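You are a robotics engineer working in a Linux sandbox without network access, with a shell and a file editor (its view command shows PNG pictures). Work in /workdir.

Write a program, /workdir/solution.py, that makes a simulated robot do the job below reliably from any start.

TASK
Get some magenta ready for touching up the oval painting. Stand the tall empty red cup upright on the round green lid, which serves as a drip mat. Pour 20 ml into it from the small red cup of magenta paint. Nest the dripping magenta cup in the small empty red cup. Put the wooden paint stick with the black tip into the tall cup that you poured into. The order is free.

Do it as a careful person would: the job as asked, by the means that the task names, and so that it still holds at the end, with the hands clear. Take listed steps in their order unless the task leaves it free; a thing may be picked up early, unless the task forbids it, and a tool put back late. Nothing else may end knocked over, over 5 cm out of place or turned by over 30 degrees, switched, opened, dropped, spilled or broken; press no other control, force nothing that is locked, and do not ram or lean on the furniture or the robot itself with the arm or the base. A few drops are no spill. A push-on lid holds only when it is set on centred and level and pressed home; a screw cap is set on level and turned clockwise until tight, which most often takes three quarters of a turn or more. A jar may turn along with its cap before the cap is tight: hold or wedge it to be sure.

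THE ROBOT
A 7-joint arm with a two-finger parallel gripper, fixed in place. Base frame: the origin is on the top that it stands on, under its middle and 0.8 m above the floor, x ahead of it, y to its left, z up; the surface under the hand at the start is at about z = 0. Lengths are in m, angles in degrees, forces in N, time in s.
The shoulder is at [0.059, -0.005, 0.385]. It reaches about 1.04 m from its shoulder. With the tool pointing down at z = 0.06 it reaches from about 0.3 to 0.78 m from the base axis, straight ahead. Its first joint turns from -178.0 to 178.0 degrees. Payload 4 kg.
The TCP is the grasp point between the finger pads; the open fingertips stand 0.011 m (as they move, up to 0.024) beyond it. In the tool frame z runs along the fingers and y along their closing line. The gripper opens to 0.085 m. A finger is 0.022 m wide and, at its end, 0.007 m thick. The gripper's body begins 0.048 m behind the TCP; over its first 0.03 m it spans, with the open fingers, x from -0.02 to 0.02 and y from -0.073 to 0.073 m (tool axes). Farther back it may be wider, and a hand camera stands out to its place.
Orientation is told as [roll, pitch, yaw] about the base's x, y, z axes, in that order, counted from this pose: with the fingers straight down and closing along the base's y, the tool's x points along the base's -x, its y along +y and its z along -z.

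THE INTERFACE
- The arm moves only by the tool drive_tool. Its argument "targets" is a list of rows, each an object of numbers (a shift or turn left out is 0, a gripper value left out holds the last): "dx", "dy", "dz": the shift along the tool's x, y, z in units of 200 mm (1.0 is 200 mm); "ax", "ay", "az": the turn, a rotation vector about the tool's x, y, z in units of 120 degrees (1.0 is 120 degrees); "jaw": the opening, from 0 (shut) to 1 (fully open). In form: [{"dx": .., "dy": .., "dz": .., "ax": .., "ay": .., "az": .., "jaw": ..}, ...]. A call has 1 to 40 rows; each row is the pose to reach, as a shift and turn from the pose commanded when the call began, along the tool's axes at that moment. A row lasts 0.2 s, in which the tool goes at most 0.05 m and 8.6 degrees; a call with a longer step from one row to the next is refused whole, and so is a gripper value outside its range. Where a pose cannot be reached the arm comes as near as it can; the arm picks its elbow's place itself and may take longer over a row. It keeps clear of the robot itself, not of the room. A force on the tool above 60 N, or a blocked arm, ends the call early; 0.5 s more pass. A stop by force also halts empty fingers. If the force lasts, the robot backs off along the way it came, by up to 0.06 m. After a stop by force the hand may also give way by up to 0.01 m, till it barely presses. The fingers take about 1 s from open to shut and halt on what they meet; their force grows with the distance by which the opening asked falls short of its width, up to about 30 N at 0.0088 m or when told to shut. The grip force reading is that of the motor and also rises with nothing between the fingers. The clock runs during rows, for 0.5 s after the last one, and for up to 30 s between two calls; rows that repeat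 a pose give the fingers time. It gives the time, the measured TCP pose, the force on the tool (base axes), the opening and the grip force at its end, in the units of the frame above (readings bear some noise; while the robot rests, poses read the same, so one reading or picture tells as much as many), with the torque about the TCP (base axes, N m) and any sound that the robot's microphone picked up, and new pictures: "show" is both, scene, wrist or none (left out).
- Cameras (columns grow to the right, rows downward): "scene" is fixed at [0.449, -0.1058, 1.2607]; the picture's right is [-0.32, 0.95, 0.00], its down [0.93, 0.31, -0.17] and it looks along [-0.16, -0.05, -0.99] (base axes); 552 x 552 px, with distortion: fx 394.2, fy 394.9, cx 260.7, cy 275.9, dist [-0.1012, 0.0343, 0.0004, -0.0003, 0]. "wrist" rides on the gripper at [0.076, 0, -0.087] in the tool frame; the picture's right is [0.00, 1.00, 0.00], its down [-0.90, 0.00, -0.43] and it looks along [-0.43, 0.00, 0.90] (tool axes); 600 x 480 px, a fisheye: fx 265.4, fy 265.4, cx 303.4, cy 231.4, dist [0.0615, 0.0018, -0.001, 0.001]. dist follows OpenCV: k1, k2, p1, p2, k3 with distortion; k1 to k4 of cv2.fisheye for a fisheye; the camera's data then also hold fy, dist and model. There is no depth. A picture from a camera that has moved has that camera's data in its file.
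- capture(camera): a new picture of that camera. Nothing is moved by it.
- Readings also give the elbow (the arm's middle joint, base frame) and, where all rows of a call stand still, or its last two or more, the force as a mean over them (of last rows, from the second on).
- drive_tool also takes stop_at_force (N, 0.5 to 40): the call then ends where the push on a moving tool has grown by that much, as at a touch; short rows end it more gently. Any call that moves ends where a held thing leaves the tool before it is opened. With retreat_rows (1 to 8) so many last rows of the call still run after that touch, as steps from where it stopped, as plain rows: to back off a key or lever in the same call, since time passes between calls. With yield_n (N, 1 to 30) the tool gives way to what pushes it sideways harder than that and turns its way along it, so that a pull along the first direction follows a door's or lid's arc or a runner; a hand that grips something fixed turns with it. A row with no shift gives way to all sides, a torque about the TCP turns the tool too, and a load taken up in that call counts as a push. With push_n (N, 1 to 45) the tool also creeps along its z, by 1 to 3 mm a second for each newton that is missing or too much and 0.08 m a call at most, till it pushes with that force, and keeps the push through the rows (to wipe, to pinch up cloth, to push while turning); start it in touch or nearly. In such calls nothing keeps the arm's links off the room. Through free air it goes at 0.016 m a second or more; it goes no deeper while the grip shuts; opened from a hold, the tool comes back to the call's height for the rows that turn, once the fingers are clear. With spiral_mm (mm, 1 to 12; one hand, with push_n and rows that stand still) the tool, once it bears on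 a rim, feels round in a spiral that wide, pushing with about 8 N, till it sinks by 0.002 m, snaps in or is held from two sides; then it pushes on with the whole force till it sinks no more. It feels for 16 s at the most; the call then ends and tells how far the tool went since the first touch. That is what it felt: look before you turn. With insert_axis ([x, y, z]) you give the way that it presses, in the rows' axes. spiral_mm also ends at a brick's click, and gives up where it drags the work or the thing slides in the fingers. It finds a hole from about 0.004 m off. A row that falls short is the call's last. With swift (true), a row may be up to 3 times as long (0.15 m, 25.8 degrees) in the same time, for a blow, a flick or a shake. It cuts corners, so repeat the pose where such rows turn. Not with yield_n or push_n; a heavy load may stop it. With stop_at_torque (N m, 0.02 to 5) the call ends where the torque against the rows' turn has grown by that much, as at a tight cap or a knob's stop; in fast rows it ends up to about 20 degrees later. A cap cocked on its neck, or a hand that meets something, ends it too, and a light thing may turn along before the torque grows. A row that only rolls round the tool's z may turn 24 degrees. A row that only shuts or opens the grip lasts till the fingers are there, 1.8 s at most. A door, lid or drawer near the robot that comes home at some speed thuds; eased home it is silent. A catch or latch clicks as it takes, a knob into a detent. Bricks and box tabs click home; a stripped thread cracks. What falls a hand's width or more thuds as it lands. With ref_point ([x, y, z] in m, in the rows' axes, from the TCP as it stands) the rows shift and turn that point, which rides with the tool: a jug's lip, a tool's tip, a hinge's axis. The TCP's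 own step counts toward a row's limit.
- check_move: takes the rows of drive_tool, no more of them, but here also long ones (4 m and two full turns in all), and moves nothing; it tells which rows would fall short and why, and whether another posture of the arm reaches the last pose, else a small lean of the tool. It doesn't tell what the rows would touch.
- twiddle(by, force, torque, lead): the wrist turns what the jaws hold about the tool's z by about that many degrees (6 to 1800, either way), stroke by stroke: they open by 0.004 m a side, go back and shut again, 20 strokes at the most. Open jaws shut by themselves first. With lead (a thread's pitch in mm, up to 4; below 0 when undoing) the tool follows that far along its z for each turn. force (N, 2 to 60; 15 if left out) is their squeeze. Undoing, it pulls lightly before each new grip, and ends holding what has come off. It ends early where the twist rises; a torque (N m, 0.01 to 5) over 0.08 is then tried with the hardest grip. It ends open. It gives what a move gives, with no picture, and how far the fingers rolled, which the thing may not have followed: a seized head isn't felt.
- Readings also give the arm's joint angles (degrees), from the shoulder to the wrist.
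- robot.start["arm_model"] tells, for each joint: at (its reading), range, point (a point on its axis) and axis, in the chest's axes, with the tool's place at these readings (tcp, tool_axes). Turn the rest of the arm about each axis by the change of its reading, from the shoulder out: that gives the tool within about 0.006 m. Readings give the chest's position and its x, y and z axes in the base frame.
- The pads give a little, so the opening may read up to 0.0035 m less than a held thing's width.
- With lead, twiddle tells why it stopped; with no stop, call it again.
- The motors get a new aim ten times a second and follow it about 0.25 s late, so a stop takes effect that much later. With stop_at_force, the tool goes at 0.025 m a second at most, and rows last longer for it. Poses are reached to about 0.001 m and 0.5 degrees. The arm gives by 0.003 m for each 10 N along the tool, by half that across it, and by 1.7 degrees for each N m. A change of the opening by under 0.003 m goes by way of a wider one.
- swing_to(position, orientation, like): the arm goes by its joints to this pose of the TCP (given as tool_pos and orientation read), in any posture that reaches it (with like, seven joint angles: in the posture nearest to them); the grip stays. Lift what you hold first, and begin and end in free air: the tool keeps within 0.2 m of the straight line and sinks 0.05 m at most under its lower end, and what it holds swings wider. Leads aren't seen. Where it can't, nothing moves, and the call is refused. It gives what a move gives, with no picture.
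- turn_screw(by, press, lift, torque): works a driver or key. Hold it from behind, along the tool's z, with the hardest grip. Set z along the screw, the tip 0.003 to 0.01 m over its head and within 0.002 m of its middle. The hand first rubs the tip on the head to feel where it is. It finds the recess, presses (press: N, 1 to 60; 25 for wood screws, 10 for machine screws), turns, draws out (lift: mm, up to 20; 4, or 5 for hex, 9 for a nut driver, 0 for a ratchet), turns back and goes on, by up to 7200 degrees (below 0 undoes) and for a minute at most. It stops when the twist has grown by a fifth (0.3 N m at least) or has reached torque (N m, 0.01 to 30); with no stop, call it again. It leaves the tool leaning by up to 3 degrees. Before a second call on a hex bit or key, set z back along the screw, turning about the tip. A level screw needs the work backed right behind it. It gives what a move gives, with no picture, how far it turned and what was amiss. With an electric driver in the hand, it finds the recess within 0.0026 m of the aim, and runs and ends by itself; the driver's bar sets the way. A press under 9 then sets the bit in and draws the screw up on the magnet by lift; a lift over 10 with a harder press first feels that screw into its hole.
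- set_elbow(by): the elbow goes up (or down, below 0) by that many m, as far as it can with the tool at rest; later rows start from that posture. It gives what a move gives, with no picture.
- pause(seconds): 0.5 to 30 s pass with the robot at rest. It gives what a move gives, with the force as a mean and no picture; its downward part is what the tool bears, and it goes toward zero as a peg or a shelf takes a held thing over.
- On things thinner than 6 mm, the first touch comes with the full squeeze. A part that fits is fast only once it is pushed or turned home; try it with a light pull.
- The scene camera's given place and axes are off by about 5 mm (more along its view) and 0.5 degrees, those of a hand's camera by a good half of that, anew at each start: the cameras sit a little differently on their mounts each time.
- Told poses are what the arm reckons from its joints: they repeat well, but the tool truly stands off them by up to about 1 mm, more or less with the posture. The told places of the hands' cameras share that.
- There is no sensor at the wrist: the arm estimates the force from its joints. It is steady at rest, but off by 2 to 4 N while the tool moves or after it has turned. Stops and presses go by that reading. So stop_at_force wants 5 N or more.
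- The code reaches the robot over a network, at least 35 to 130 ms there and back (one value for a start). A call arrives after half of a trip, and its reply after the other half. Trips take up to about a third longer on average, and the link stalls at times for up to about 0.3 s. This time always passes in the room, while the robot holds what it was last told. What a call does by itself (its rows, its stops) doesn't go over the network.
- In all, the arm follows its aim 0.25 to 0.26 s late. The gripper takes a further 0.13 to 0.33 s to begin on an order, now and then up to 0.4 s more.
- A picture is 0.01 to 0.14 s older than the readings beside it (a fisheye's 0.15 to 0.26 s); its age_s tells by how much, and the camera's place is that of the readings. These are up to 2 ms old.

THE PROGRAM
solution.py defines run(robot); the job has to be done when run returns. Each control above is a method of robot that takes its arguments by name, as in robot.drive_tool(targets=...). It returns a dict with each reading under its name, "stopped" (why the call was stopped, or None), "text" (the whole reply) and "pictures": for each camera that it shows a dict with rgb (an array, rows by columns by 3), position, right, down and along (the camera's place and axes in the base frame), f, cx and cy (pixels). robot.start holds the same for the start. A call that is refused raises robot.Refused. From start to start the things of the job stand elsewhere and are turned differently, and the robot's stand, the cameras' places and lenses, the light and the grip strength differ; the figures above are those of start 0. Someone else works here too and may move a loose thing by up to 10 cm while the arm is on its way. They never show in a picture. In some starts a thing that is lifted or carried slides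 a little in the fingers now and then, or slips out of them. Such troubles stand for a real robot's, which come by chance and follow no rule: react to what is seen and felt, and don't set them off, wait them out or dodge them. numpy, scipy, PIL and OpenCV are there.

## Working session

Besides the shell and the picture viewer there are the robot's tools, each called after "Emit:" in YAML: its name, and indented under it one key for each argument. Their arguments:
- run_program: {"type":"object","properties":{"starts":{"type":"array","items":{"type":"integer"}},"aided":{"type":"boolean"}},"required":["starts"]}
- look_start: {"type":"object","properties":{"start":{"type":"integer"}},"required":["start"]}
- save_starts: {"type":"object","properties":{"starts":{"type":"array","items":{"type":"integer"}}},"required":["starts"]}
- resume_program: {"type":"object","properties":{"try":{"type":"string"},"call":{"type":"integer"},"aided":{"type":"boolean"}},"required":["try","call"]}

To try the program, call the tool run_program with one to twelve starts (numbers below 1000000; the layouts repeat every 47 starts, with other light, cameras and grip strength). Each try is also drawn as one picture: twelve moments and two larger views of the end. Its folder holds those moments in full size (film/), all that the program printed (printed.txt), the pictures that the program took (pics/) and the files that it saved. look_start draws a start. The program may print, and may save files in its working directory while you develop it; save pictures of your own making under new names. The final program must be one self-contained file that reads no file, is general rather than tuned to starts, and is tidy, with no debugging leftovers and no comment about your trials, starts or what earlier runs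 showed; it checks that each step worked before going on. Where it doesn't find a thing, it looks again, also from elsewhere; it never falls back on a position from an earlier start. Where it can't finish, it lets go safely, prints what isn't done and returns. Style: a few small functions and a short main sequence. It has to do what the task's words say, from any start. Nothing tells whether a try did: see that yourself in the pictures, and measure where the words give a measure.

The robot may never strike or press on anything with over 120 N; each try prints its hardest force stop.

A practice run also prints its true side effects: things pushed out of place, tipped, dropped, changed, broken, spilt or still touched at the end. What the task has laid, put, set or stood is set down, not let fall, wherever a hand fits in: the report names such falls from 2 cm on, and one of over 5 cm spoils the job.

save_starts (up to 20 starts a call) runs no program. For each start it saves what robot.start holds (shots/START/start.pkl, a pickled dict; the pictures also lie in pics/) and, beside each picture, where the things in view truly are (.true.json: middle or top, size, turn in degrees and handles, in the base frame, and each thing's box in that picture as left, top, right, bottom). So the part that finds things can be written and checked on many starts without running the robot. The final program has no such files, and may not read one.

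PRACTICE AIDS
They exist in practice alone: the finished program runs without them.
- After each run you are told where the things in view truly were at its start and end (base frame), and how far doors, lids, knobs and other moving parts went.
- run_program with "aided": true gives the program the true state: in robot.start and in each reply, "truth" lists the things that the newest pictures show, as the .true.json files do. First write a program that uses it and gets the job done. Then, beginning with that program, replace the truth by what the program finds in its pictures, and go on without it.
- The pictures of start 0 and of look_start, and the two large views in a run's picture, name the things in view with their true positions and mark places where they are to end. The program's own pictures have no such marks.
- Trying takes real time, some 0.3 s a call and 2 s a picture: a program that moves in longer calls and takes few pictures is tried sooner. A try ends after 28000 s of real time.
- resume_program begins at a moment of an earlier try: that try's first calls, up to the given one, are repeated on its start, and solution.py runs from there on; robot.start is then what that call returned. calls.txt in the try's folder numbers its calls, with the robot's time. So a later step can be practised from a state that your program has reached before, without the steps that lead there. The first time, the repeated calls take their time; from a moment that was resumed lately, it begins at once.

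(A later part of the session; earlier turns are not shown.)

View /workdir/v/sheet0.jpg

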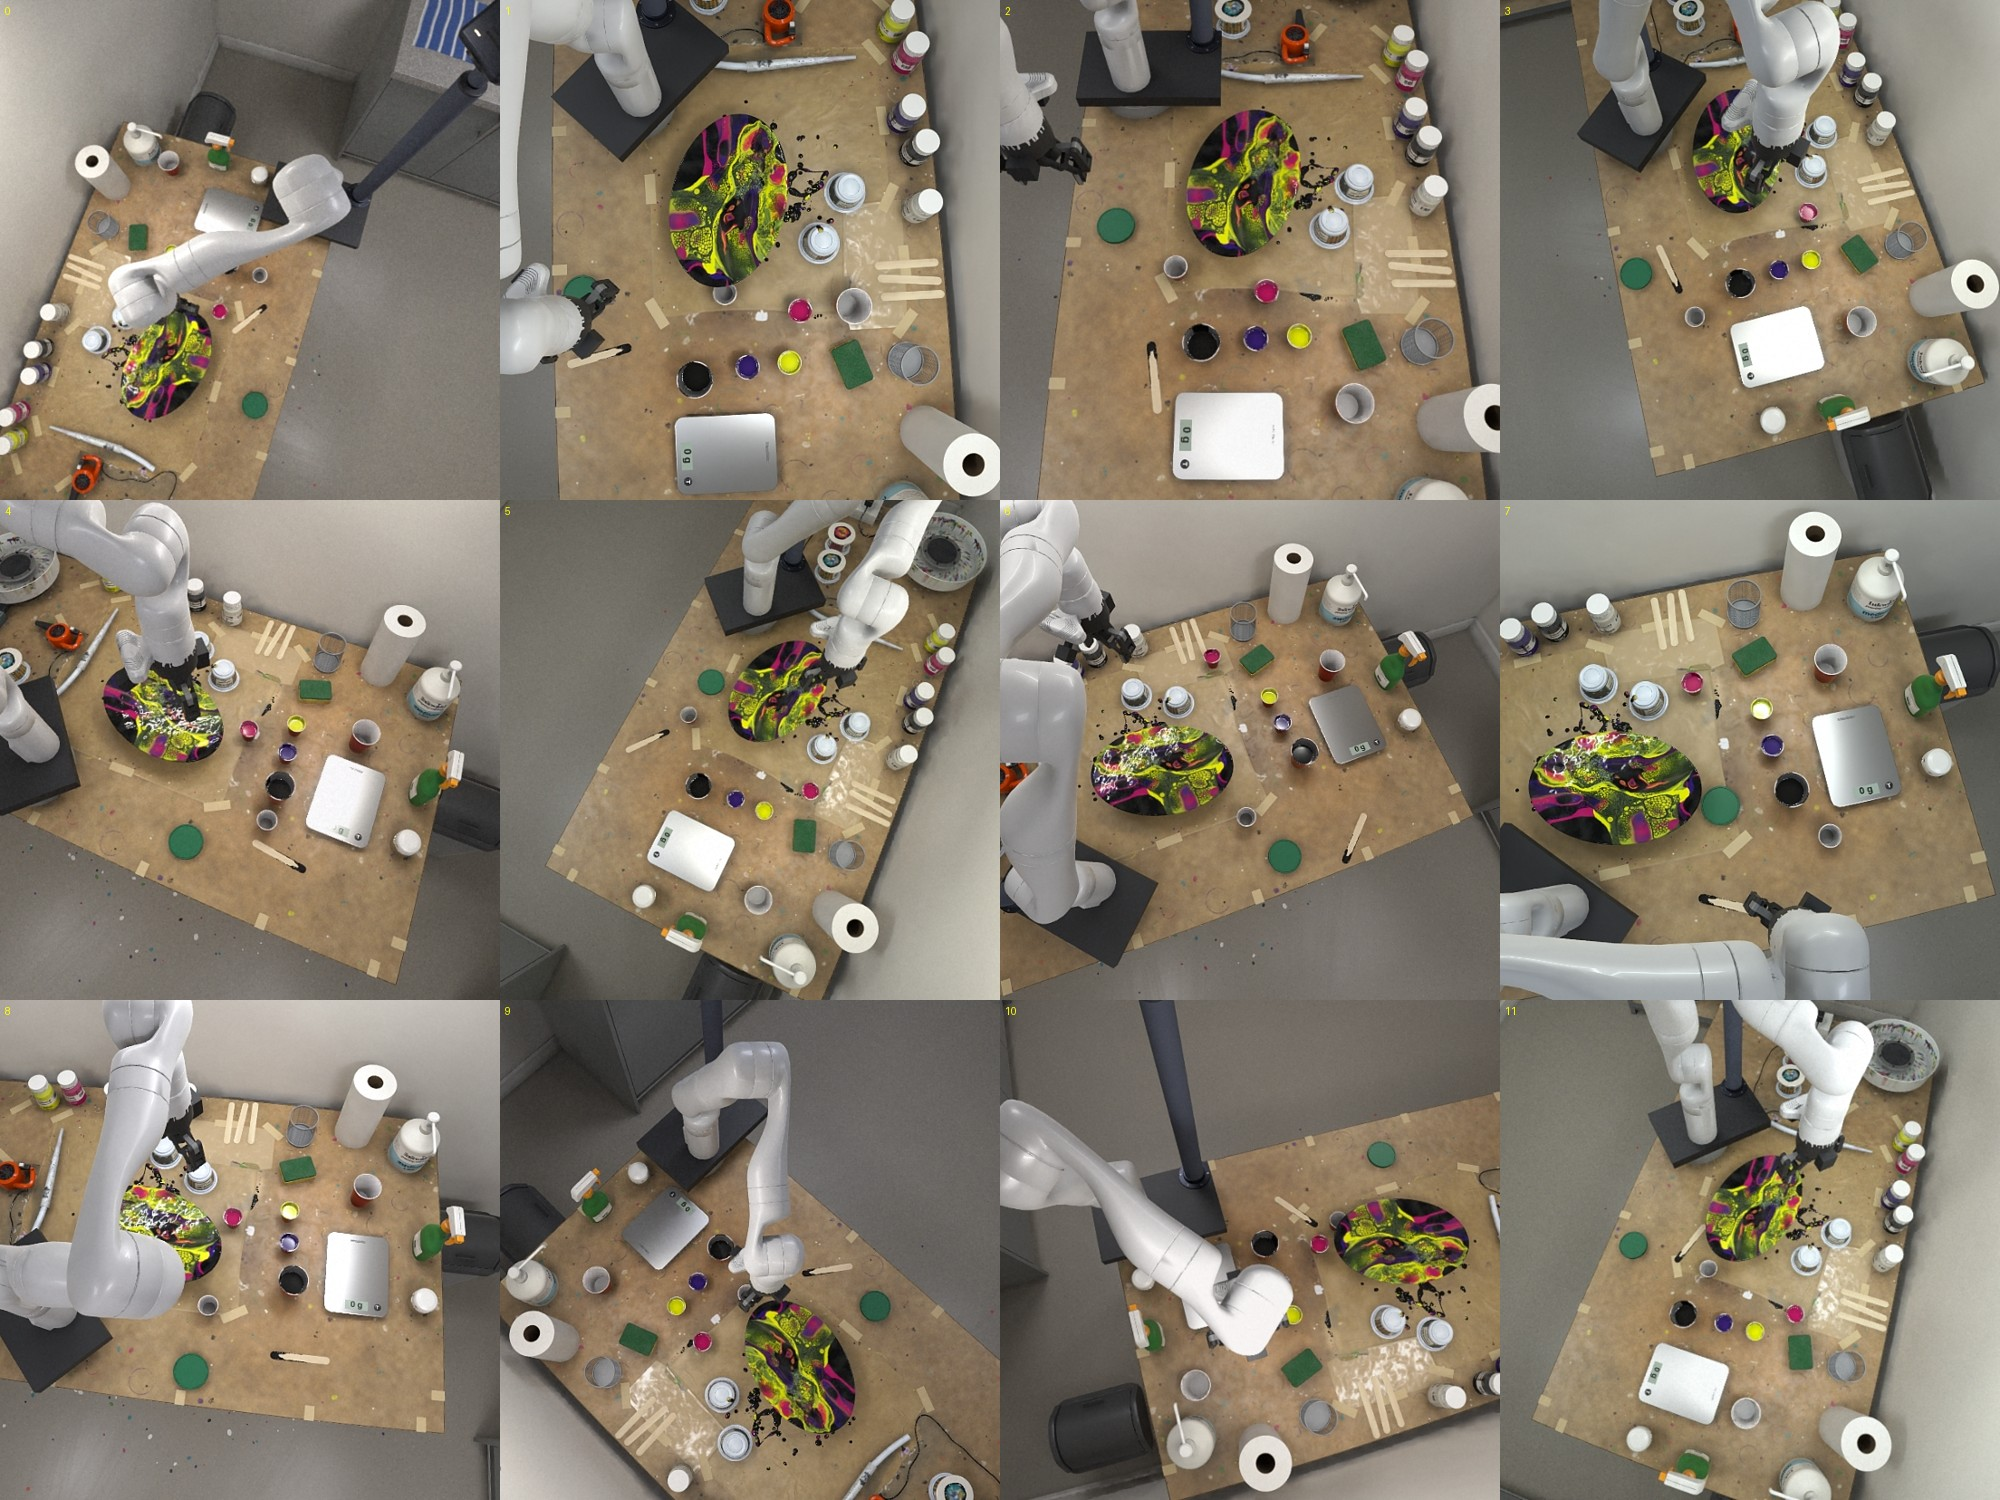

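View /workdir/v/sheet1.jpg

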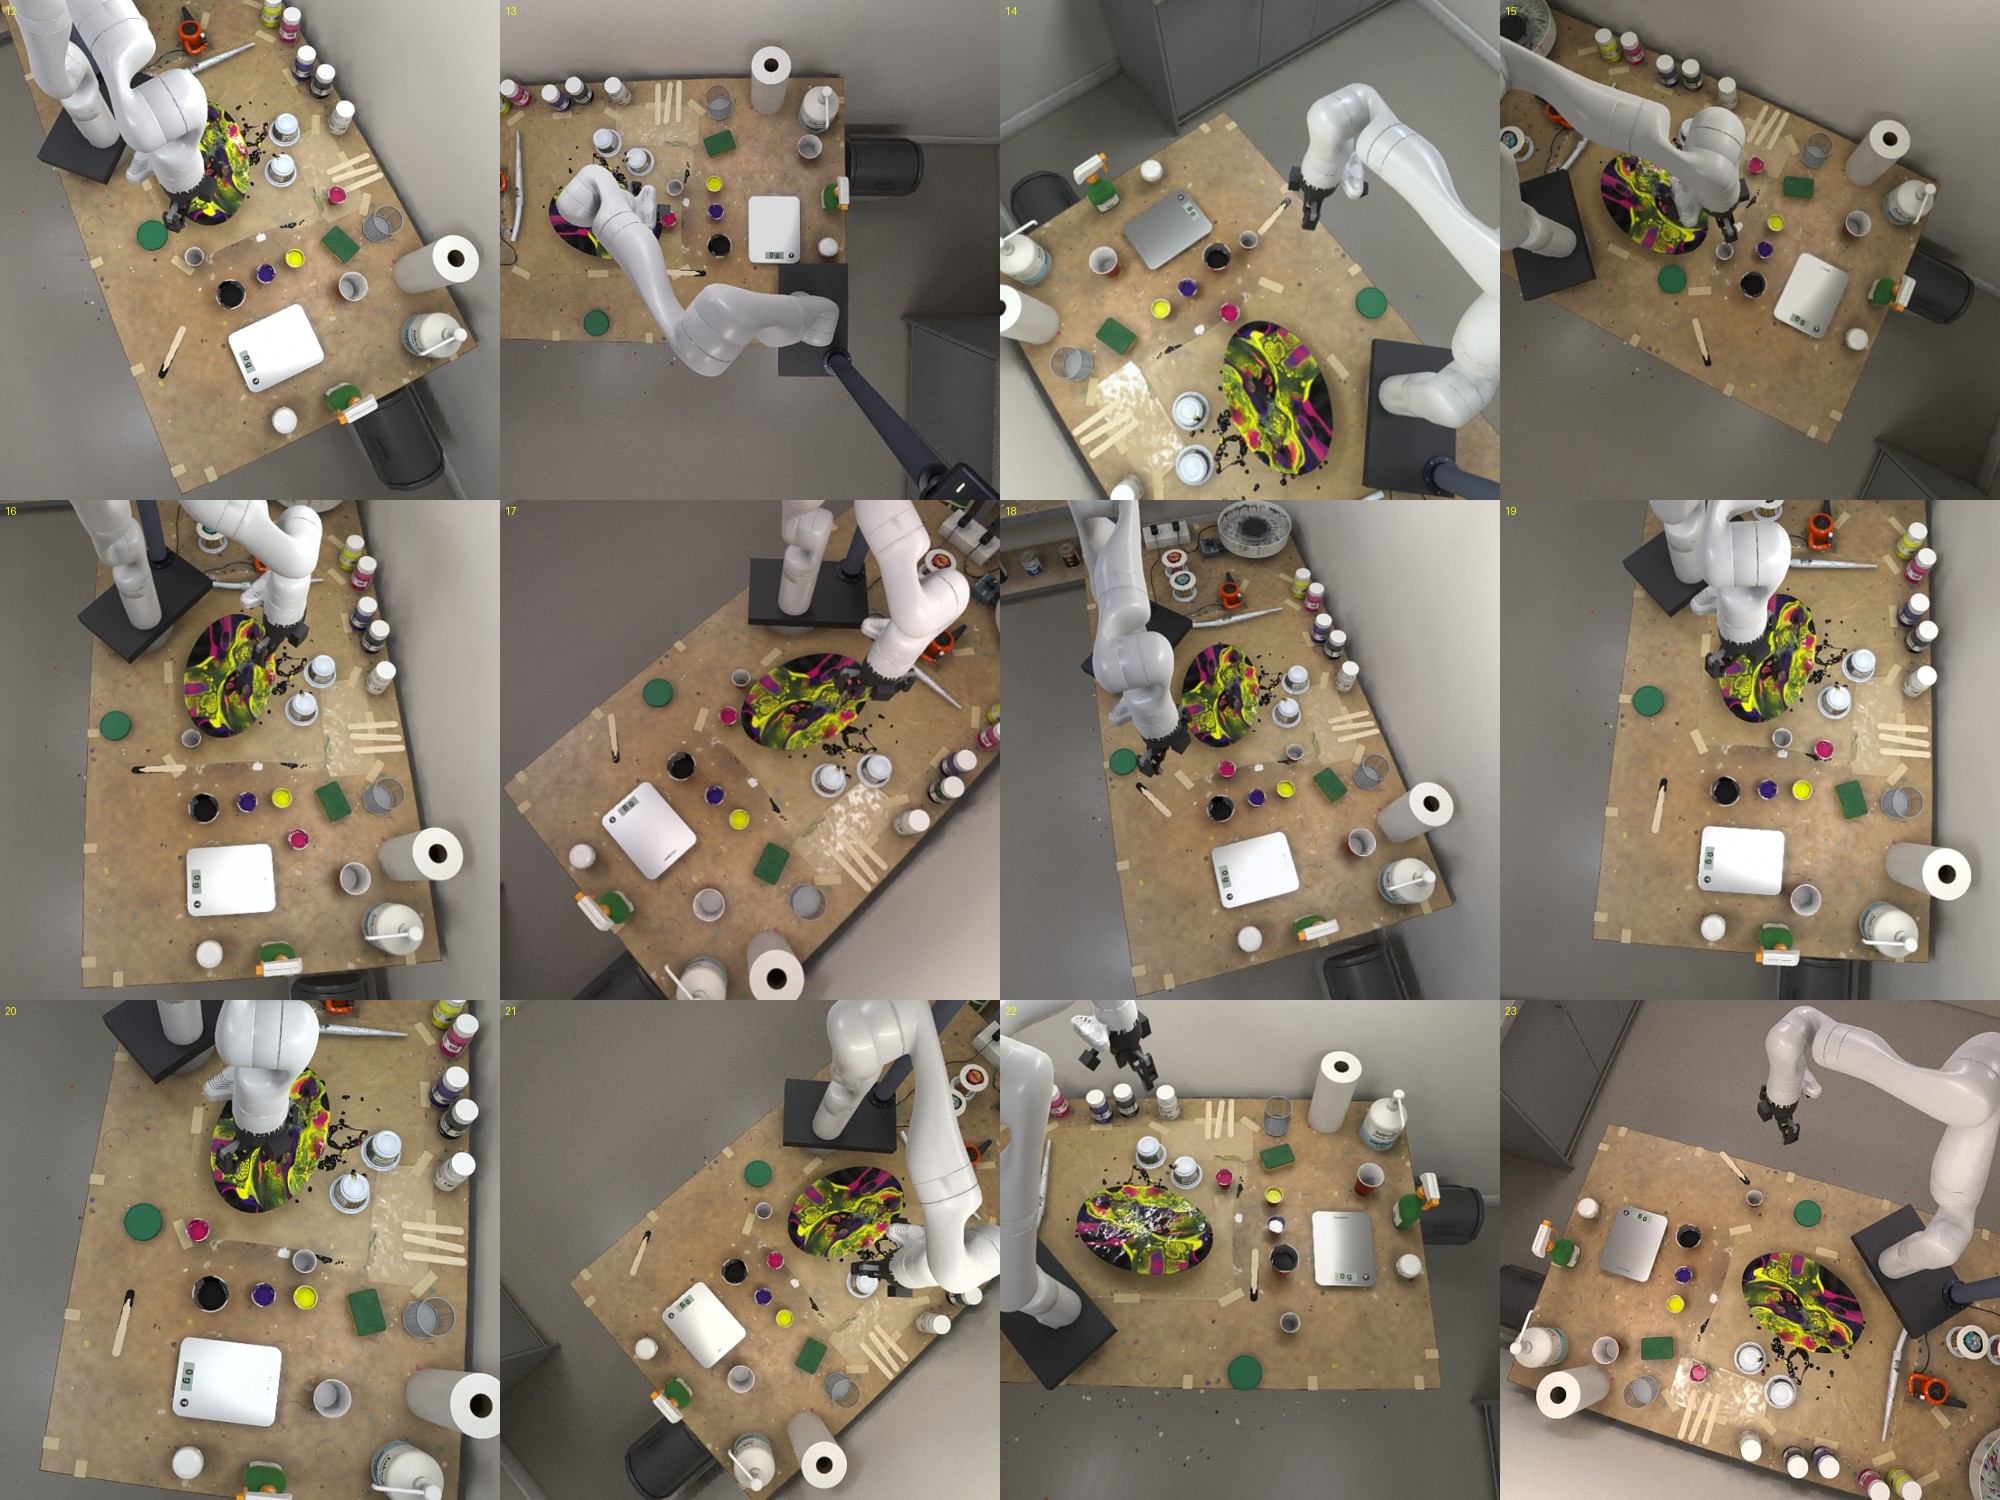

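View /workdir/v/sheet2.jpg

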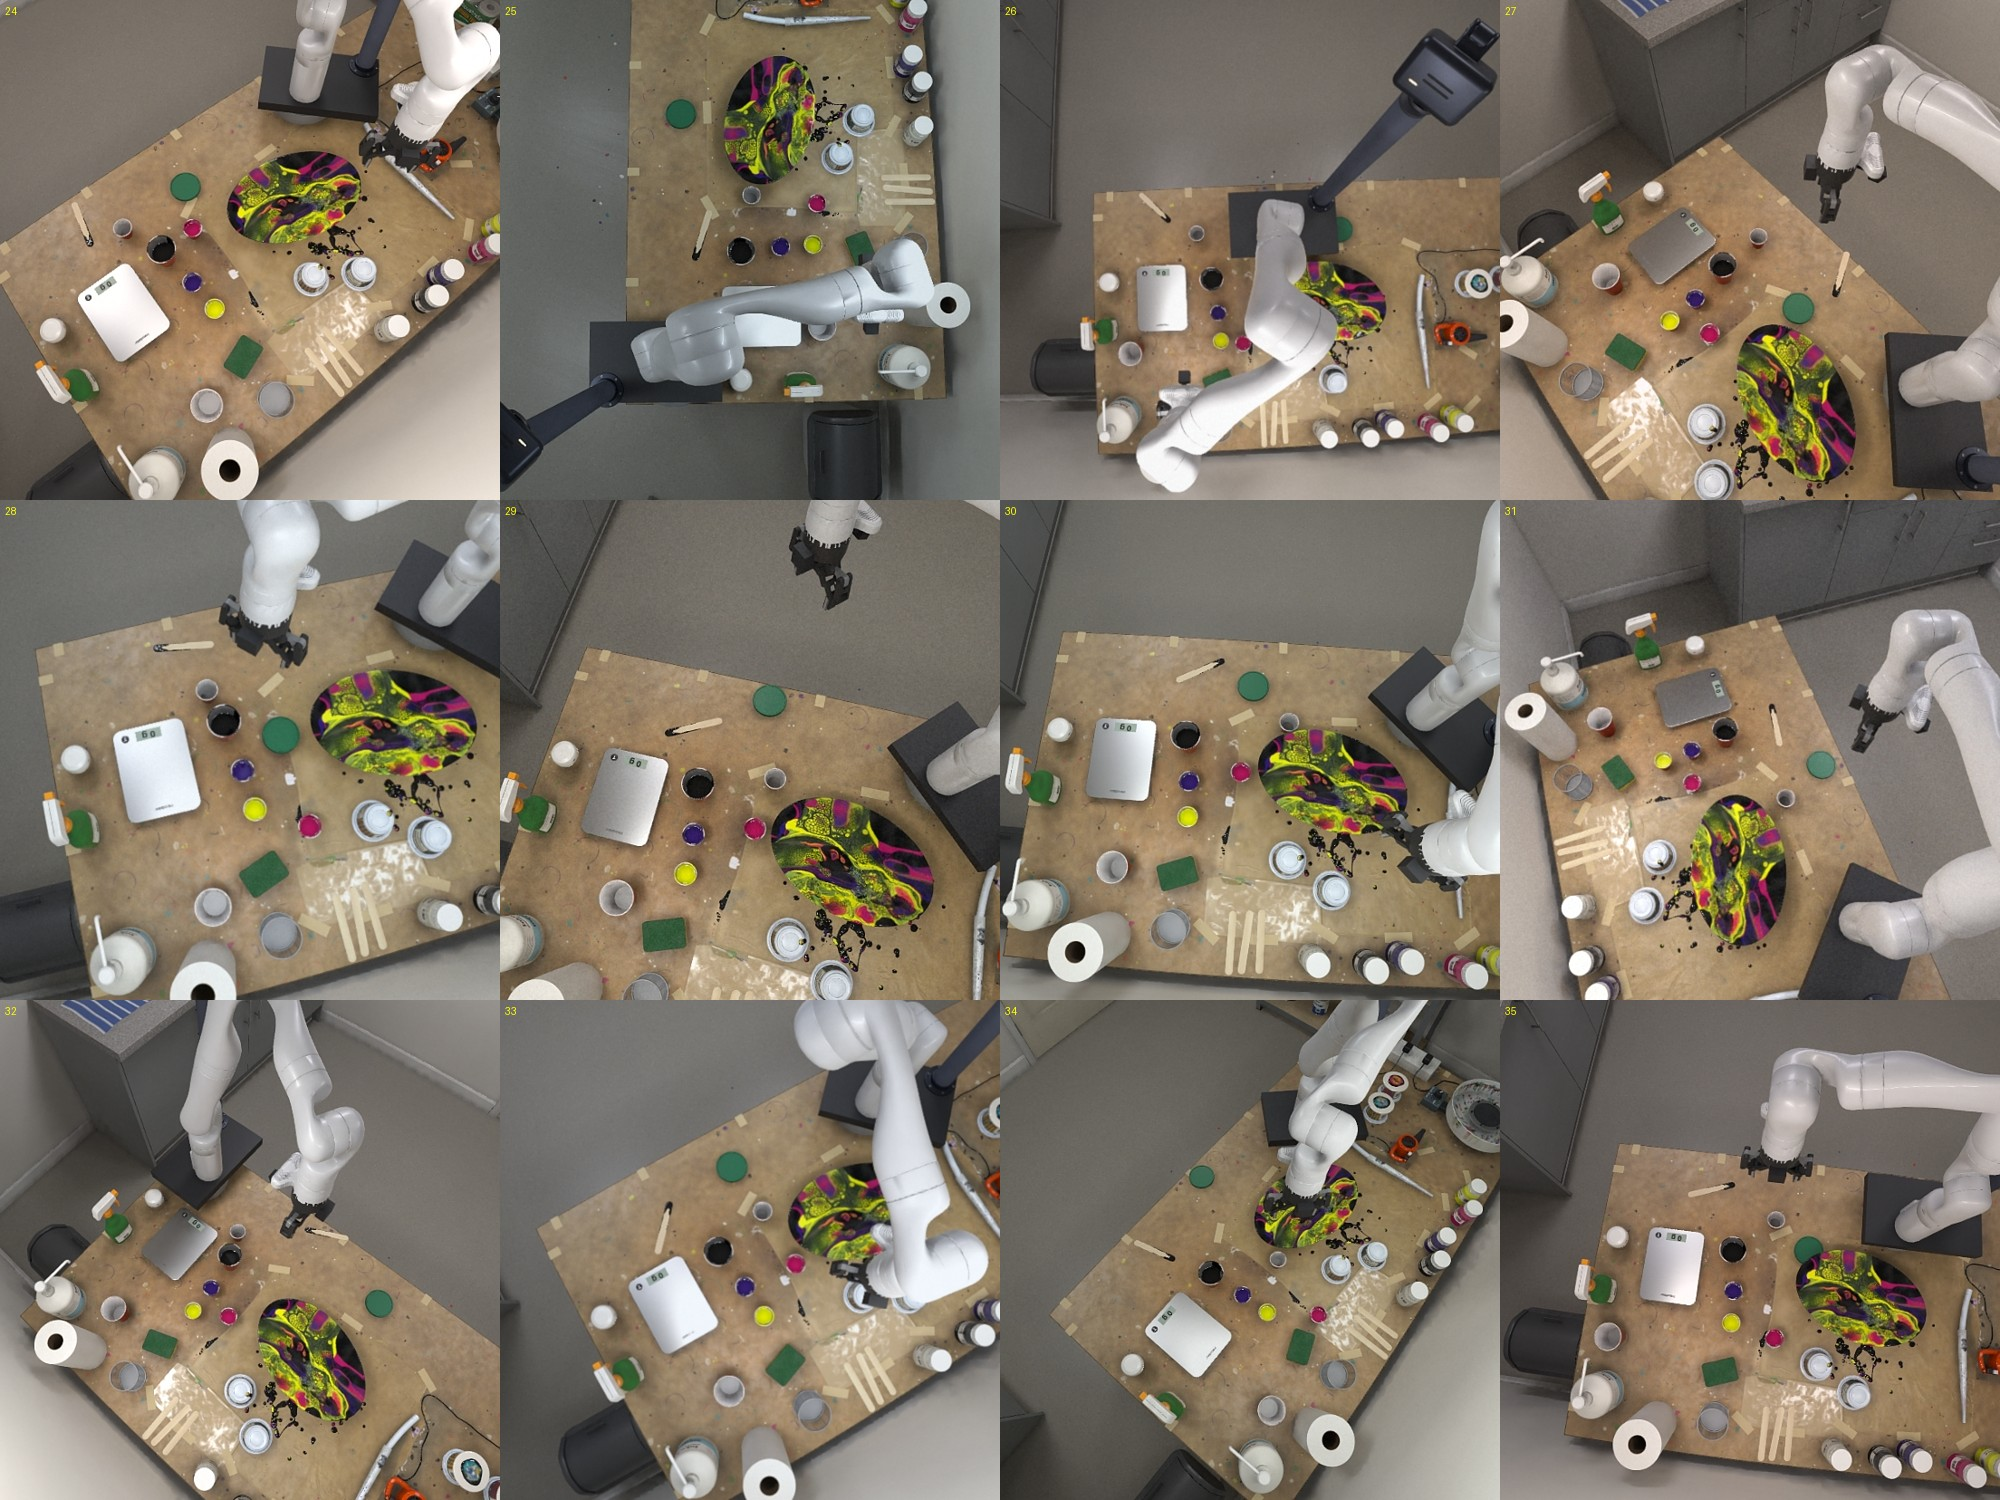

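View /workdir/v/sheet3.jpg

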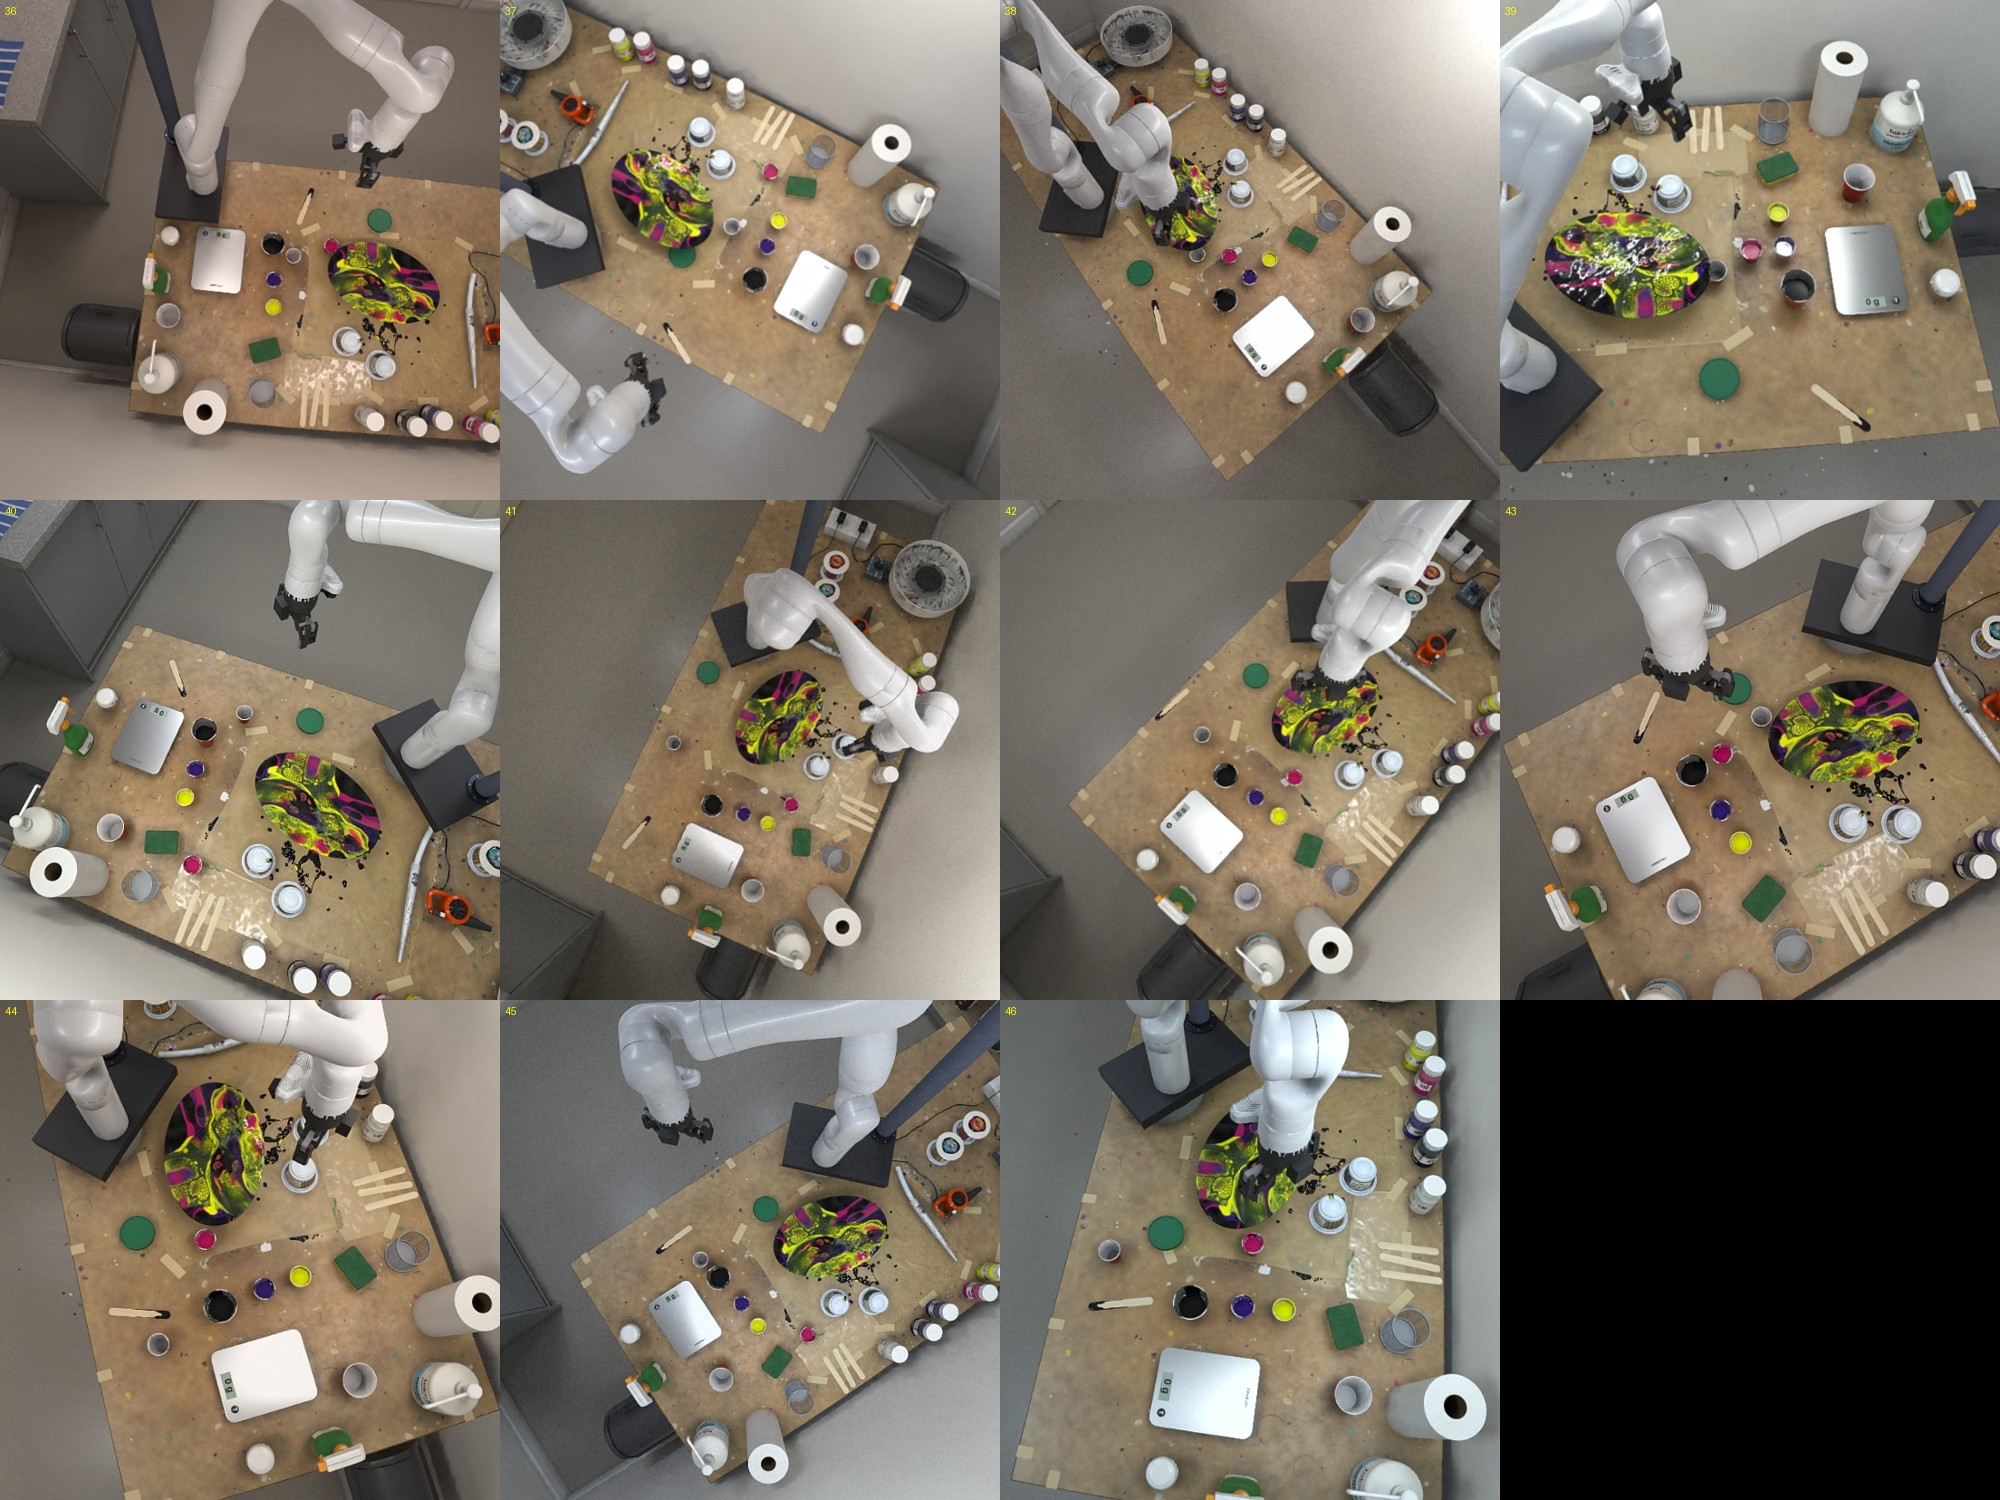

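```bash
cd /workdir; python3 - <<'E'
import json,collections
S=collections.defaultdict(set)
for s in range(47):
    for c in('scene','wrist'):
        for t in json.load(open(f'shots/{s}/pics/000_{c}.true.json'))['things']:
            if 'size' not in t: S[t['name']].add(str(t)[:150]); continue
            S[t['name']].add((tuple(t['size']),tuple(t['foot_top_z']),t['tilt']))
for k,v in S.items(): print(k,list(v)[:6],len(v))
E
```

```text
mixing cup [((0.072, 0.068, 0.085), (0.0, 0.085), 0)] 1
tub lid [((0.089, 0.089, 0.01), (0.0, 0.01), 0)] 1
cup of magenta paint [((0.048, 0.046, 0.048), (0.0, 0.048), 0)] 1
spare paint cup [((0.048, 0.046, 0.048), (0.0, 0.048), 0)] 1
paint stick [((0.018, 0.15, 0.002), (0.0, 0.002), 0)] 1
oval painting [((0.387, 0.25, 0.006), (0.06, 0.066), 0)] 1
cup of black paint [((0.072, 0.068, 0.085), (0.0, 0.085), 0)] 1
cup of purple paint [((0.048, 0.046, 0.048), (0.0, 0.048), 0)] 1
cup of yellow paint [((0.048, 0.046, 0.048), (0.0, 0.048), 0)] 1
yoghurt pot [((0.096, 0.096, 0.061), (0.0, 0.061), 180)] 1
jar lid [((0.054, 0.054, 0.015), (0.085, 0.1), 0)] 1
varnish jar [((0.064, 0.064, 0.096), (0.0, 0.096), 0)] 1
jar of black paint [((0.064, 0.064, 0.096), (0.0, 0.096), 0)] 1
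jar of purple paint [((0.064, 0.064, 0.096), (0.0, 0.096), 0)] 1
medium pump ["{'name': 'medium pump', 'centre': [0.6, -0.01, 0.196], 'handles': [[0.62, -0.01, 0.208]], 'moves': 'slides', 'axis': [0.0, 0.0, -1.0], 'now': -0.0, 's", "{'name': 'medium pump', 'centre': [-0.01, -0.6, 0.196], 'handles': [[-0.01, -0.62, 0.208]], 'moves': 'slides', 'axis': [0.0, 0.0, -1.0], 'now': -0.0, ", "{'name': 'medium pump', 'centre': [0.6, -0.51, 0.196], 'handles': [[0.62, -0.51, 0.208]], 'moves': 'slides', 'axis': [0.0, 0.0, -1.0], 'now': -0.0, 's"] 3
small spray bottle trigger ["{'name': 'small spray bottle trigger', 'centre': [0.299, -0.05, 0.18], 'handles': [[0.292, -0.05, 0.175]], 'moves': 'turns', 'axis': [0.0, -1.0, 0.0],", "{'name': 'small spray bottle trigger', 'centre': [-0.05, -0.299, 0.18], 'handles': [[-0.05, -0.292, 0.175]], 'moves': 'turns', 'axis': [-1.0, 0.0, 0.0", "{'name': 'small spray bottle trigger', 'centre': [0.299, -0.55, 0.18], 'handles': [[0.292, -0.55, 0.175]], 'moves': 'turns', 'axis': [0.0, -1.0, 0.0],"] 3
kitchen roll [((0.112, 0.112, 0.23), (0.0, 0.23), 0)] 1
small spray bottle [((0.099, 0.052, 0.225), (0.0, 0.225), 0)] 1
sponge ["{'name': 'sponge', 'centre': [0.752, -0.011, 0.016], 'corners': [[0.805, -0.002, 0.017], [0.724, 0.035, 0.003], [0.699, -0.019, 0.017], [0.78, -0.057,", "{'name': 'sponge', 'centre': [0.787, -0.046, 0.016], 'corners': [[0.84, -0.038, 0.017], [0.759, 0.0, 0.003], [0.734, -0.054, 0.017], [0.815, -0.092, 0", "{'name': 'sponge', 'centre': [0.524, -0.189, 0.016], 'corners': [[0.567, -0.221, 0.017], [0.537, -0.137, 0.003], [0.48, -0.158, 0.017], [0.511, -0.242", "{'name': 'sponge', 'centre': [0.787, -0.046, 0.016], 'corners': [[0.84, -0.038, 0.017], [0.759, 0.0, 0.003], [0.734, -0.055, 0.017], [0.815, -0.092, 0", "{'name': 'sponge', 'centre':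 [0.787, -0.117, 0.016], 'corners': [[0.84, -0.108, 0.017], [0.759, -0.071, 0.003], [0.734, -0.125, 0.017], [0.815, -0.163", "{'name': 'sponge', 'centre': [0.31, -0.524, 0.016], 'corners': [[0.279, -0.568, 0.017], [0.363, -0.537, 0.003], [0.342, -0.481, 0.017], [0.258, -0.511"] 7
medium jug [((0.112, 0.112, 0.164), (0.0, 0.164), 0)] 1
kitchen scale [((0.17, 0.22, 0.018), (0.0, 0.018), 0)] 1
stick pot [((0.08, 0.08, 0.098), (0.0, 0.098), 0)] 1
blow pipe [((0.026, 0.026, 0.265), (-0.006, 0.026), 89)] 1
mouth tube [((0.051, 0.024, 0.135), (-0.003, 0.024), 89)] 1
stir stick [((0.018, 0.15, 0.002), (0.0, 0.002), 0)] 1
```

```bash
cd /workdir; cat > base.py <<'E'
import numpy as np, pickle
from scipy.spatial.transform import Rotation as Rot
R0=np.diag([-1.,1,-1])
def pose(r):
    return np.array(r['tool_pos']), Rot.from_euler('xyz',r['orientation'],degrees=True).as_matrix()@R0
def tool_R(az,tilt):
    """camera side (tool x) points to azimuth az; the fingers lean by tilt toward that side"""
    return Rot.from_euler('z',az,degrees=True).as_matrix()@Rot.from_euler('y',-tilt,degrees=True).as_matrix()@np.diag([1.,-1,-1])
class Arm:
    def __init__(s,robot):
        s.robot=robot; s.r=robot.start; s.pics=[]
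    def note(s,r):
        s.r=r
        for c,p in (r.get('pictures') or {}).items():
            s.pics.append(dict(p,cam=c,tool_pos=r.get('tool_pos'),orientation=r.get('orientation'),gap=r.get('finger_gap'),t=r.get('t')))
        return r
    def rows(s,p,R,step=0.04,turn=7.5):
        p0,Ra=pose(s.r); d=Ra.T@(np.array(p)-p0); w=Rot.from_matrix(Ra.T@R).as_rotvec(degrees=True)
        n=max(1,int(np.ceil(max(np.linalg.norm(d)/step,np.linalg.norm(w)/turn))))
        return [dict(zip(('dx','dy','dz','ax','ay','az'),map(float,np.r_[d/0.2,w/120]*k/n))) for k in range(1,n+1)]
    def go(s,p,R,step=0.04,turn=7.5,jaw=None,hold=0,**kw):
        while True:
            rows=s.rows(p,R,step,turn)
            if jaw is not None:
                for q in rows:q['jaw']=jaw
            if len(rows)+hold<=40: break
            s.note(s.robot.drive_tool(targets=rows[:30]))
        return s.note(s.robot.drive_tool(targets=rows+[rows[-1]]*hold,**kw))
    def jaw(s,j,n=1,**kw):
        return s.note(s.robot.drive_tool(targets=[{'jaw':j}]*n,**kw))
    def snap(s,c='wrist'):
        r=s.robot.capture(camera=c)
        p=r['pictures'][c]
        s.pics.append(dict(p,cam=c,tool_pos=s.r['tool_pos'],orientation=s.r['orientation'],gap=s.r['finger_gap'],t=r.get('t')))
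        return r
    def save(s): pickle.dump(s.pics,open('pics.pkl','wb'))
E
cat > probe1.py <<'E'
def run(robot):
    a=Arm(robot)
    T={t['name']:t for t in robot.start['truth']} if isinstance(robot.start['truth'],list) else robot.start['truth']
    print(str(robot.start['truth'])[:1500])
    m=np.array([0.465,-0.162,0])
    rows=a.rows(m+[0,0,.2],tool_R(180,0))
    print(robot.check_move(targets=rows))
    r=a.go(m+[0,0,.2],tool_R(180,0)); print(r['text']); print(r.keys())
    r=a.snap(); print({k:v for k,v in r.items() if k not in('pictures','truth')})
    r=a.go(m+[0,0,.1],tool_R(180,0),hold=2,show='both'); print(r['text'])
    r=a.go(m+[0,0,.045],tool_R(180,0),hold=2,show='wrist'); print(r['text'])
    r=a.go(m+[0,0,.2],tool_R(180,0))
    print(robot.check_move(targets=[{'az':1.5}])['text'])
    print(robot.check_move(targets=[{'az':-1.5}])['text'])
    print(robot.check_move(targets=[{'dx':-3}])['text'])
    r=a.go(m+[0,0,.2],tool_R(90,0)); print(r['text'])
    r=a.go(m+[0,0,.2],tool_R(0,0)); print(r['text'])
    r=a.go(m+[0,0,.1],tool_R(0,0),hold=2,show='both'); print(r['text'])
    r=a.go(m+[0,0,.13],tool_R(0,30),hold=2,show='both'); print(r['text'])
    r=a.go([0.457,-0.056,.1],tool_R(0,0),hold=2,show='wrist'); print(r['text'])
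    r=a.go([0.305,-0.07,.13],tool_R(0,0),hold=2,show='wrist'); print(r['text'])
    r=a.go([0.305,-0.07,.3],tool_R(0,0))
    r=a.go([0.727,0.05,.13],tool_R(0,15),hold=2,show='wrist'); print(r['text'])
    r=a.go([0.5,-0.2,.35],tool_R(-30,0)); print(r['text'])
    r=a.go([0.05,-0.45,.35],tool_R(-90,0)); print(r['text'])
    r=a.go([0.023,-0.48,.16],tool_R(-90,20),hold=2,show='both'); print(r['text'])
    r=a.go([0.05,-0.45,.35],tool_R(-90,0))
    r=a.jaw(0,show='wrist'); print(r['text'])
    a.save()
E
cat base.py probe1.py > solution.py
```

```text
(no output)
```

Emit:
run_program:
  starts: [0]
  aided: true

```text
start 0: the program ran to its end; ended at 29 s after 22 calls; force stops 0; side effects: none; picture: runs/005_start0/film.png
truly, at the start (base frame, m): mixing cup middle [0.023, -0.502, 0.043], turned -131.0 degrees; tub lid middle [0.727, 0.05, 0.005], turned -38.0 degrees; cup of magenta paint middle [0.465, -0.162, 0.024], turned -16.0 degrees; spare paint cup middle [0.305, -0.07, 0.024], turned 144.0 degrees; paint stick middle [0.457, -0.056, 0.001], turned 56.0 degrees; oval painting middle [0.682, -0.273, 0.063], turned 165.0 degrees; cup of black paint middle [0.305, -0.185, 0.043], turned 180.0 degrees; cup of purple paint middle [0.32, -0.295, 0.024], turned 111.0 degrees; cup of yellow paint middle [0.325, -0.385, 0.024], turned 110.0 degrees; yoghurt pot middle [0.583, -0.473, 0.03], turned -37.0 degrees
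truly, at the end (base frame, m): mixing cup middle [0.023, -0.502, 0.043], turned -131.0 degrees; tub lid middle [0.727, 0.05, 0.005], turned -38.0 degrees; cup of magenta paint middle [0.465, -0.162, 0.024], turned -16.0 degrees; spare paint cup middle [0.305, -0.07, 0.024], turned 144.0 degrees; paint stick middle [0.457, -0.056, 0.001], turned 56.0 degrees; medium pump middle [-0.01, -0.6, 0.196], slid to -0.0 (shut 0.0, open 0.013); small spray bottle trigger middle [-0.05, -0.299, 0.18], turned to -0.0 degrees (shut 0.0, open 20.0); small spray bottle middle [-0.05, -0.33, 0.112], turned -90.0 degrees; medium jug middle [-0.01, -0.62, 0.082], turned 180.0 degrees; kitchen roll middle [0.15, -0.685, 0.115], turned 180.0 degrees; kitchen scale middle [0.13, -0.24, 0.009], turned 180.0 degrees; dial middle [-0.04, -0.18, 0.048], turned to 0.0 degrees (shut 0.0, open 355.0); sponge middle [0.31, -0.524, 0.016]; cup of yellow paint middle [0.325, -0.385, 0.024], turned 110.0 degrees; kitchen timer middle [-0.04, -0.18, 0.017], turned -170.0 degrees
truly, parts that move: kitchen scale tare button slides from 0 (shut) to 2 (open) mm: -0 at the start, -0 to -0 on the way, -0 at the end; medium pump slides from 0 (shut) to 13 (open) mm: -0 at the start, -0 to -0 on the way, -0 at the end; dial turns from 0 (shut) to 355 (open) degrees: 0 at the start, 0 to 0 on the way, 0 at the end; small spray bottle trigger turns from 0 (shut) to 20 (open) degrees: -0 at the start, -0 to -0 on the way, -0 at the end
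.0, 1.0, 0.0], [0.0, 0.0, 1.0]]
t: 16.3
tool_pos: [0.4533, -0.1608, 0.1994]
orientation: [0.9, 0.4, -88.0]
wrist_force: [0.2, -0.1, -2.1]
torque: [0.42, 0.2, 0.14]
finger_gap: 0.0851
gripper_force: 0.0
joint angles: [18.6, 90.8, 118.2, 109.9, -81.5, 117.2, -175.1]
elbow: [0.4631, 0.1201, 0.3731]
out of reach, approached as far as the arm can: row 1 (row 1: joint 6, 7 at its end (1 is at the shoulder); short by 0.027 m and 7.0 degrees)
joints allow a turn about the tool's z of: [0.0, -360.0]
chest position: [0.0, 0.0001, 0.3847]
chest axes: [[1.0, 0.0, 0.0], [0.0, 1.0, 0.0], [0.0, 0.0, 1.0]]
t: 17.1
tool_pos: [0.4521, -0.1613, 0.1997]
orientation: [1.0, 0.4, -88.5]
wrist_force: [-0.2, 0.1, -1.8]
torque: [0.44, 0.14, 0.18]
finger_gap: 0.0851
gripper_force: 0.0
joint angles: [18.5, 90.8, 118.2, 110.0, -81.4, 117.2, -175.4]
elbow: [0.464, 0.1198, 0.3728]
out of reach, approached as far as the arm can: row 1 (row 1: joint 6, 7 at its end (1 is at the shoulder); short by 0.009 m and 7.0 degrees)
joints allow a turn about the tool's z of: [0.0, -360.0]
chest position: [0.0, 0.0001, 0.3847]
chest axes: [[1.0, 0.0, 0.0], [0.0, 1.0, 0.0], [0.0, 0.0, 1.0]]
t: 22.5
tool_pos: [0.0505, -0.4511, 0.3507]
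orientation: [0.1, -0.4, 90.3]
wrist_force: [0.6, 1.7, -1.1]
torque: [-0.74, 0.02, -0.35]
finger_gap: 0.0851
gripper_force: 0.1
joint angles: [-49.4, 34.6, 69.5, 90.3, -32.6, 78.6, 32.8]
elbow: [0.2109, -0.192, 0.728]
joints allow a turn about the tool's z of: [230.0, -170.0]
chest position: [0.0, 0.0001, 0.3847]
chest axes: [[1.0, 0.0, 0.0], [0.0, 1.0, 0.0], [0.0, 0.0, 1.0]]
t: 24.8
tool_pos: [0.0231, -0.4802, 0.1598]
orientation: [0.0, 20.2, 89.7]
wrist_force: [-0.9, 2.2, -1.5]
mean force: [-0.5, 2.15, -2.53]
torque: [-0.72, -0.31, -0.11]
finger_gap: 0.0851
gripper_force: 0.1
joint angles: [-71.3, 37.7, 34.5, 120.6, -77.4, 22.8, 78.0]
elbow: [0.137, -0.249, 0.7149]
joints allow a turn about the tool's z of: [250.0, -240.0]
chest position: [0.0, 0.0001, 0.3847]
chest axes: [[1.0, 0.0, 0.0], [0.0, 1.0, 0.0], [0.0, 0.0, 1.0]]
t: 29.0
tool_pos: [0.0502, -0.45, 0.3502]
orientation: [0.1, 0.0, 90.0]
wrist_force: [-0.1, 1.4, -1.3]
mean force: [-0.21, 1.36, -1.22]
torque: [-0.74, -0.28, -0.33]
finger_gap: 0.0
gripper_force: 22.7
joint angles: [-50.1, 32.9, 66.9, 91.1, -30.8, 76.7, 30.9]
elbow: [0.2027, -0.1849, 0.7351]
joints allow a turn about the tool's z of: [230.0, -170.0]
chest position: [0.0, 0.0001, 0.3847]
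chest axes: [[1.0, 0.0, 0.0], [0.0, 1.0, 0.0], [0.0, 0.0, 1.0]]
```

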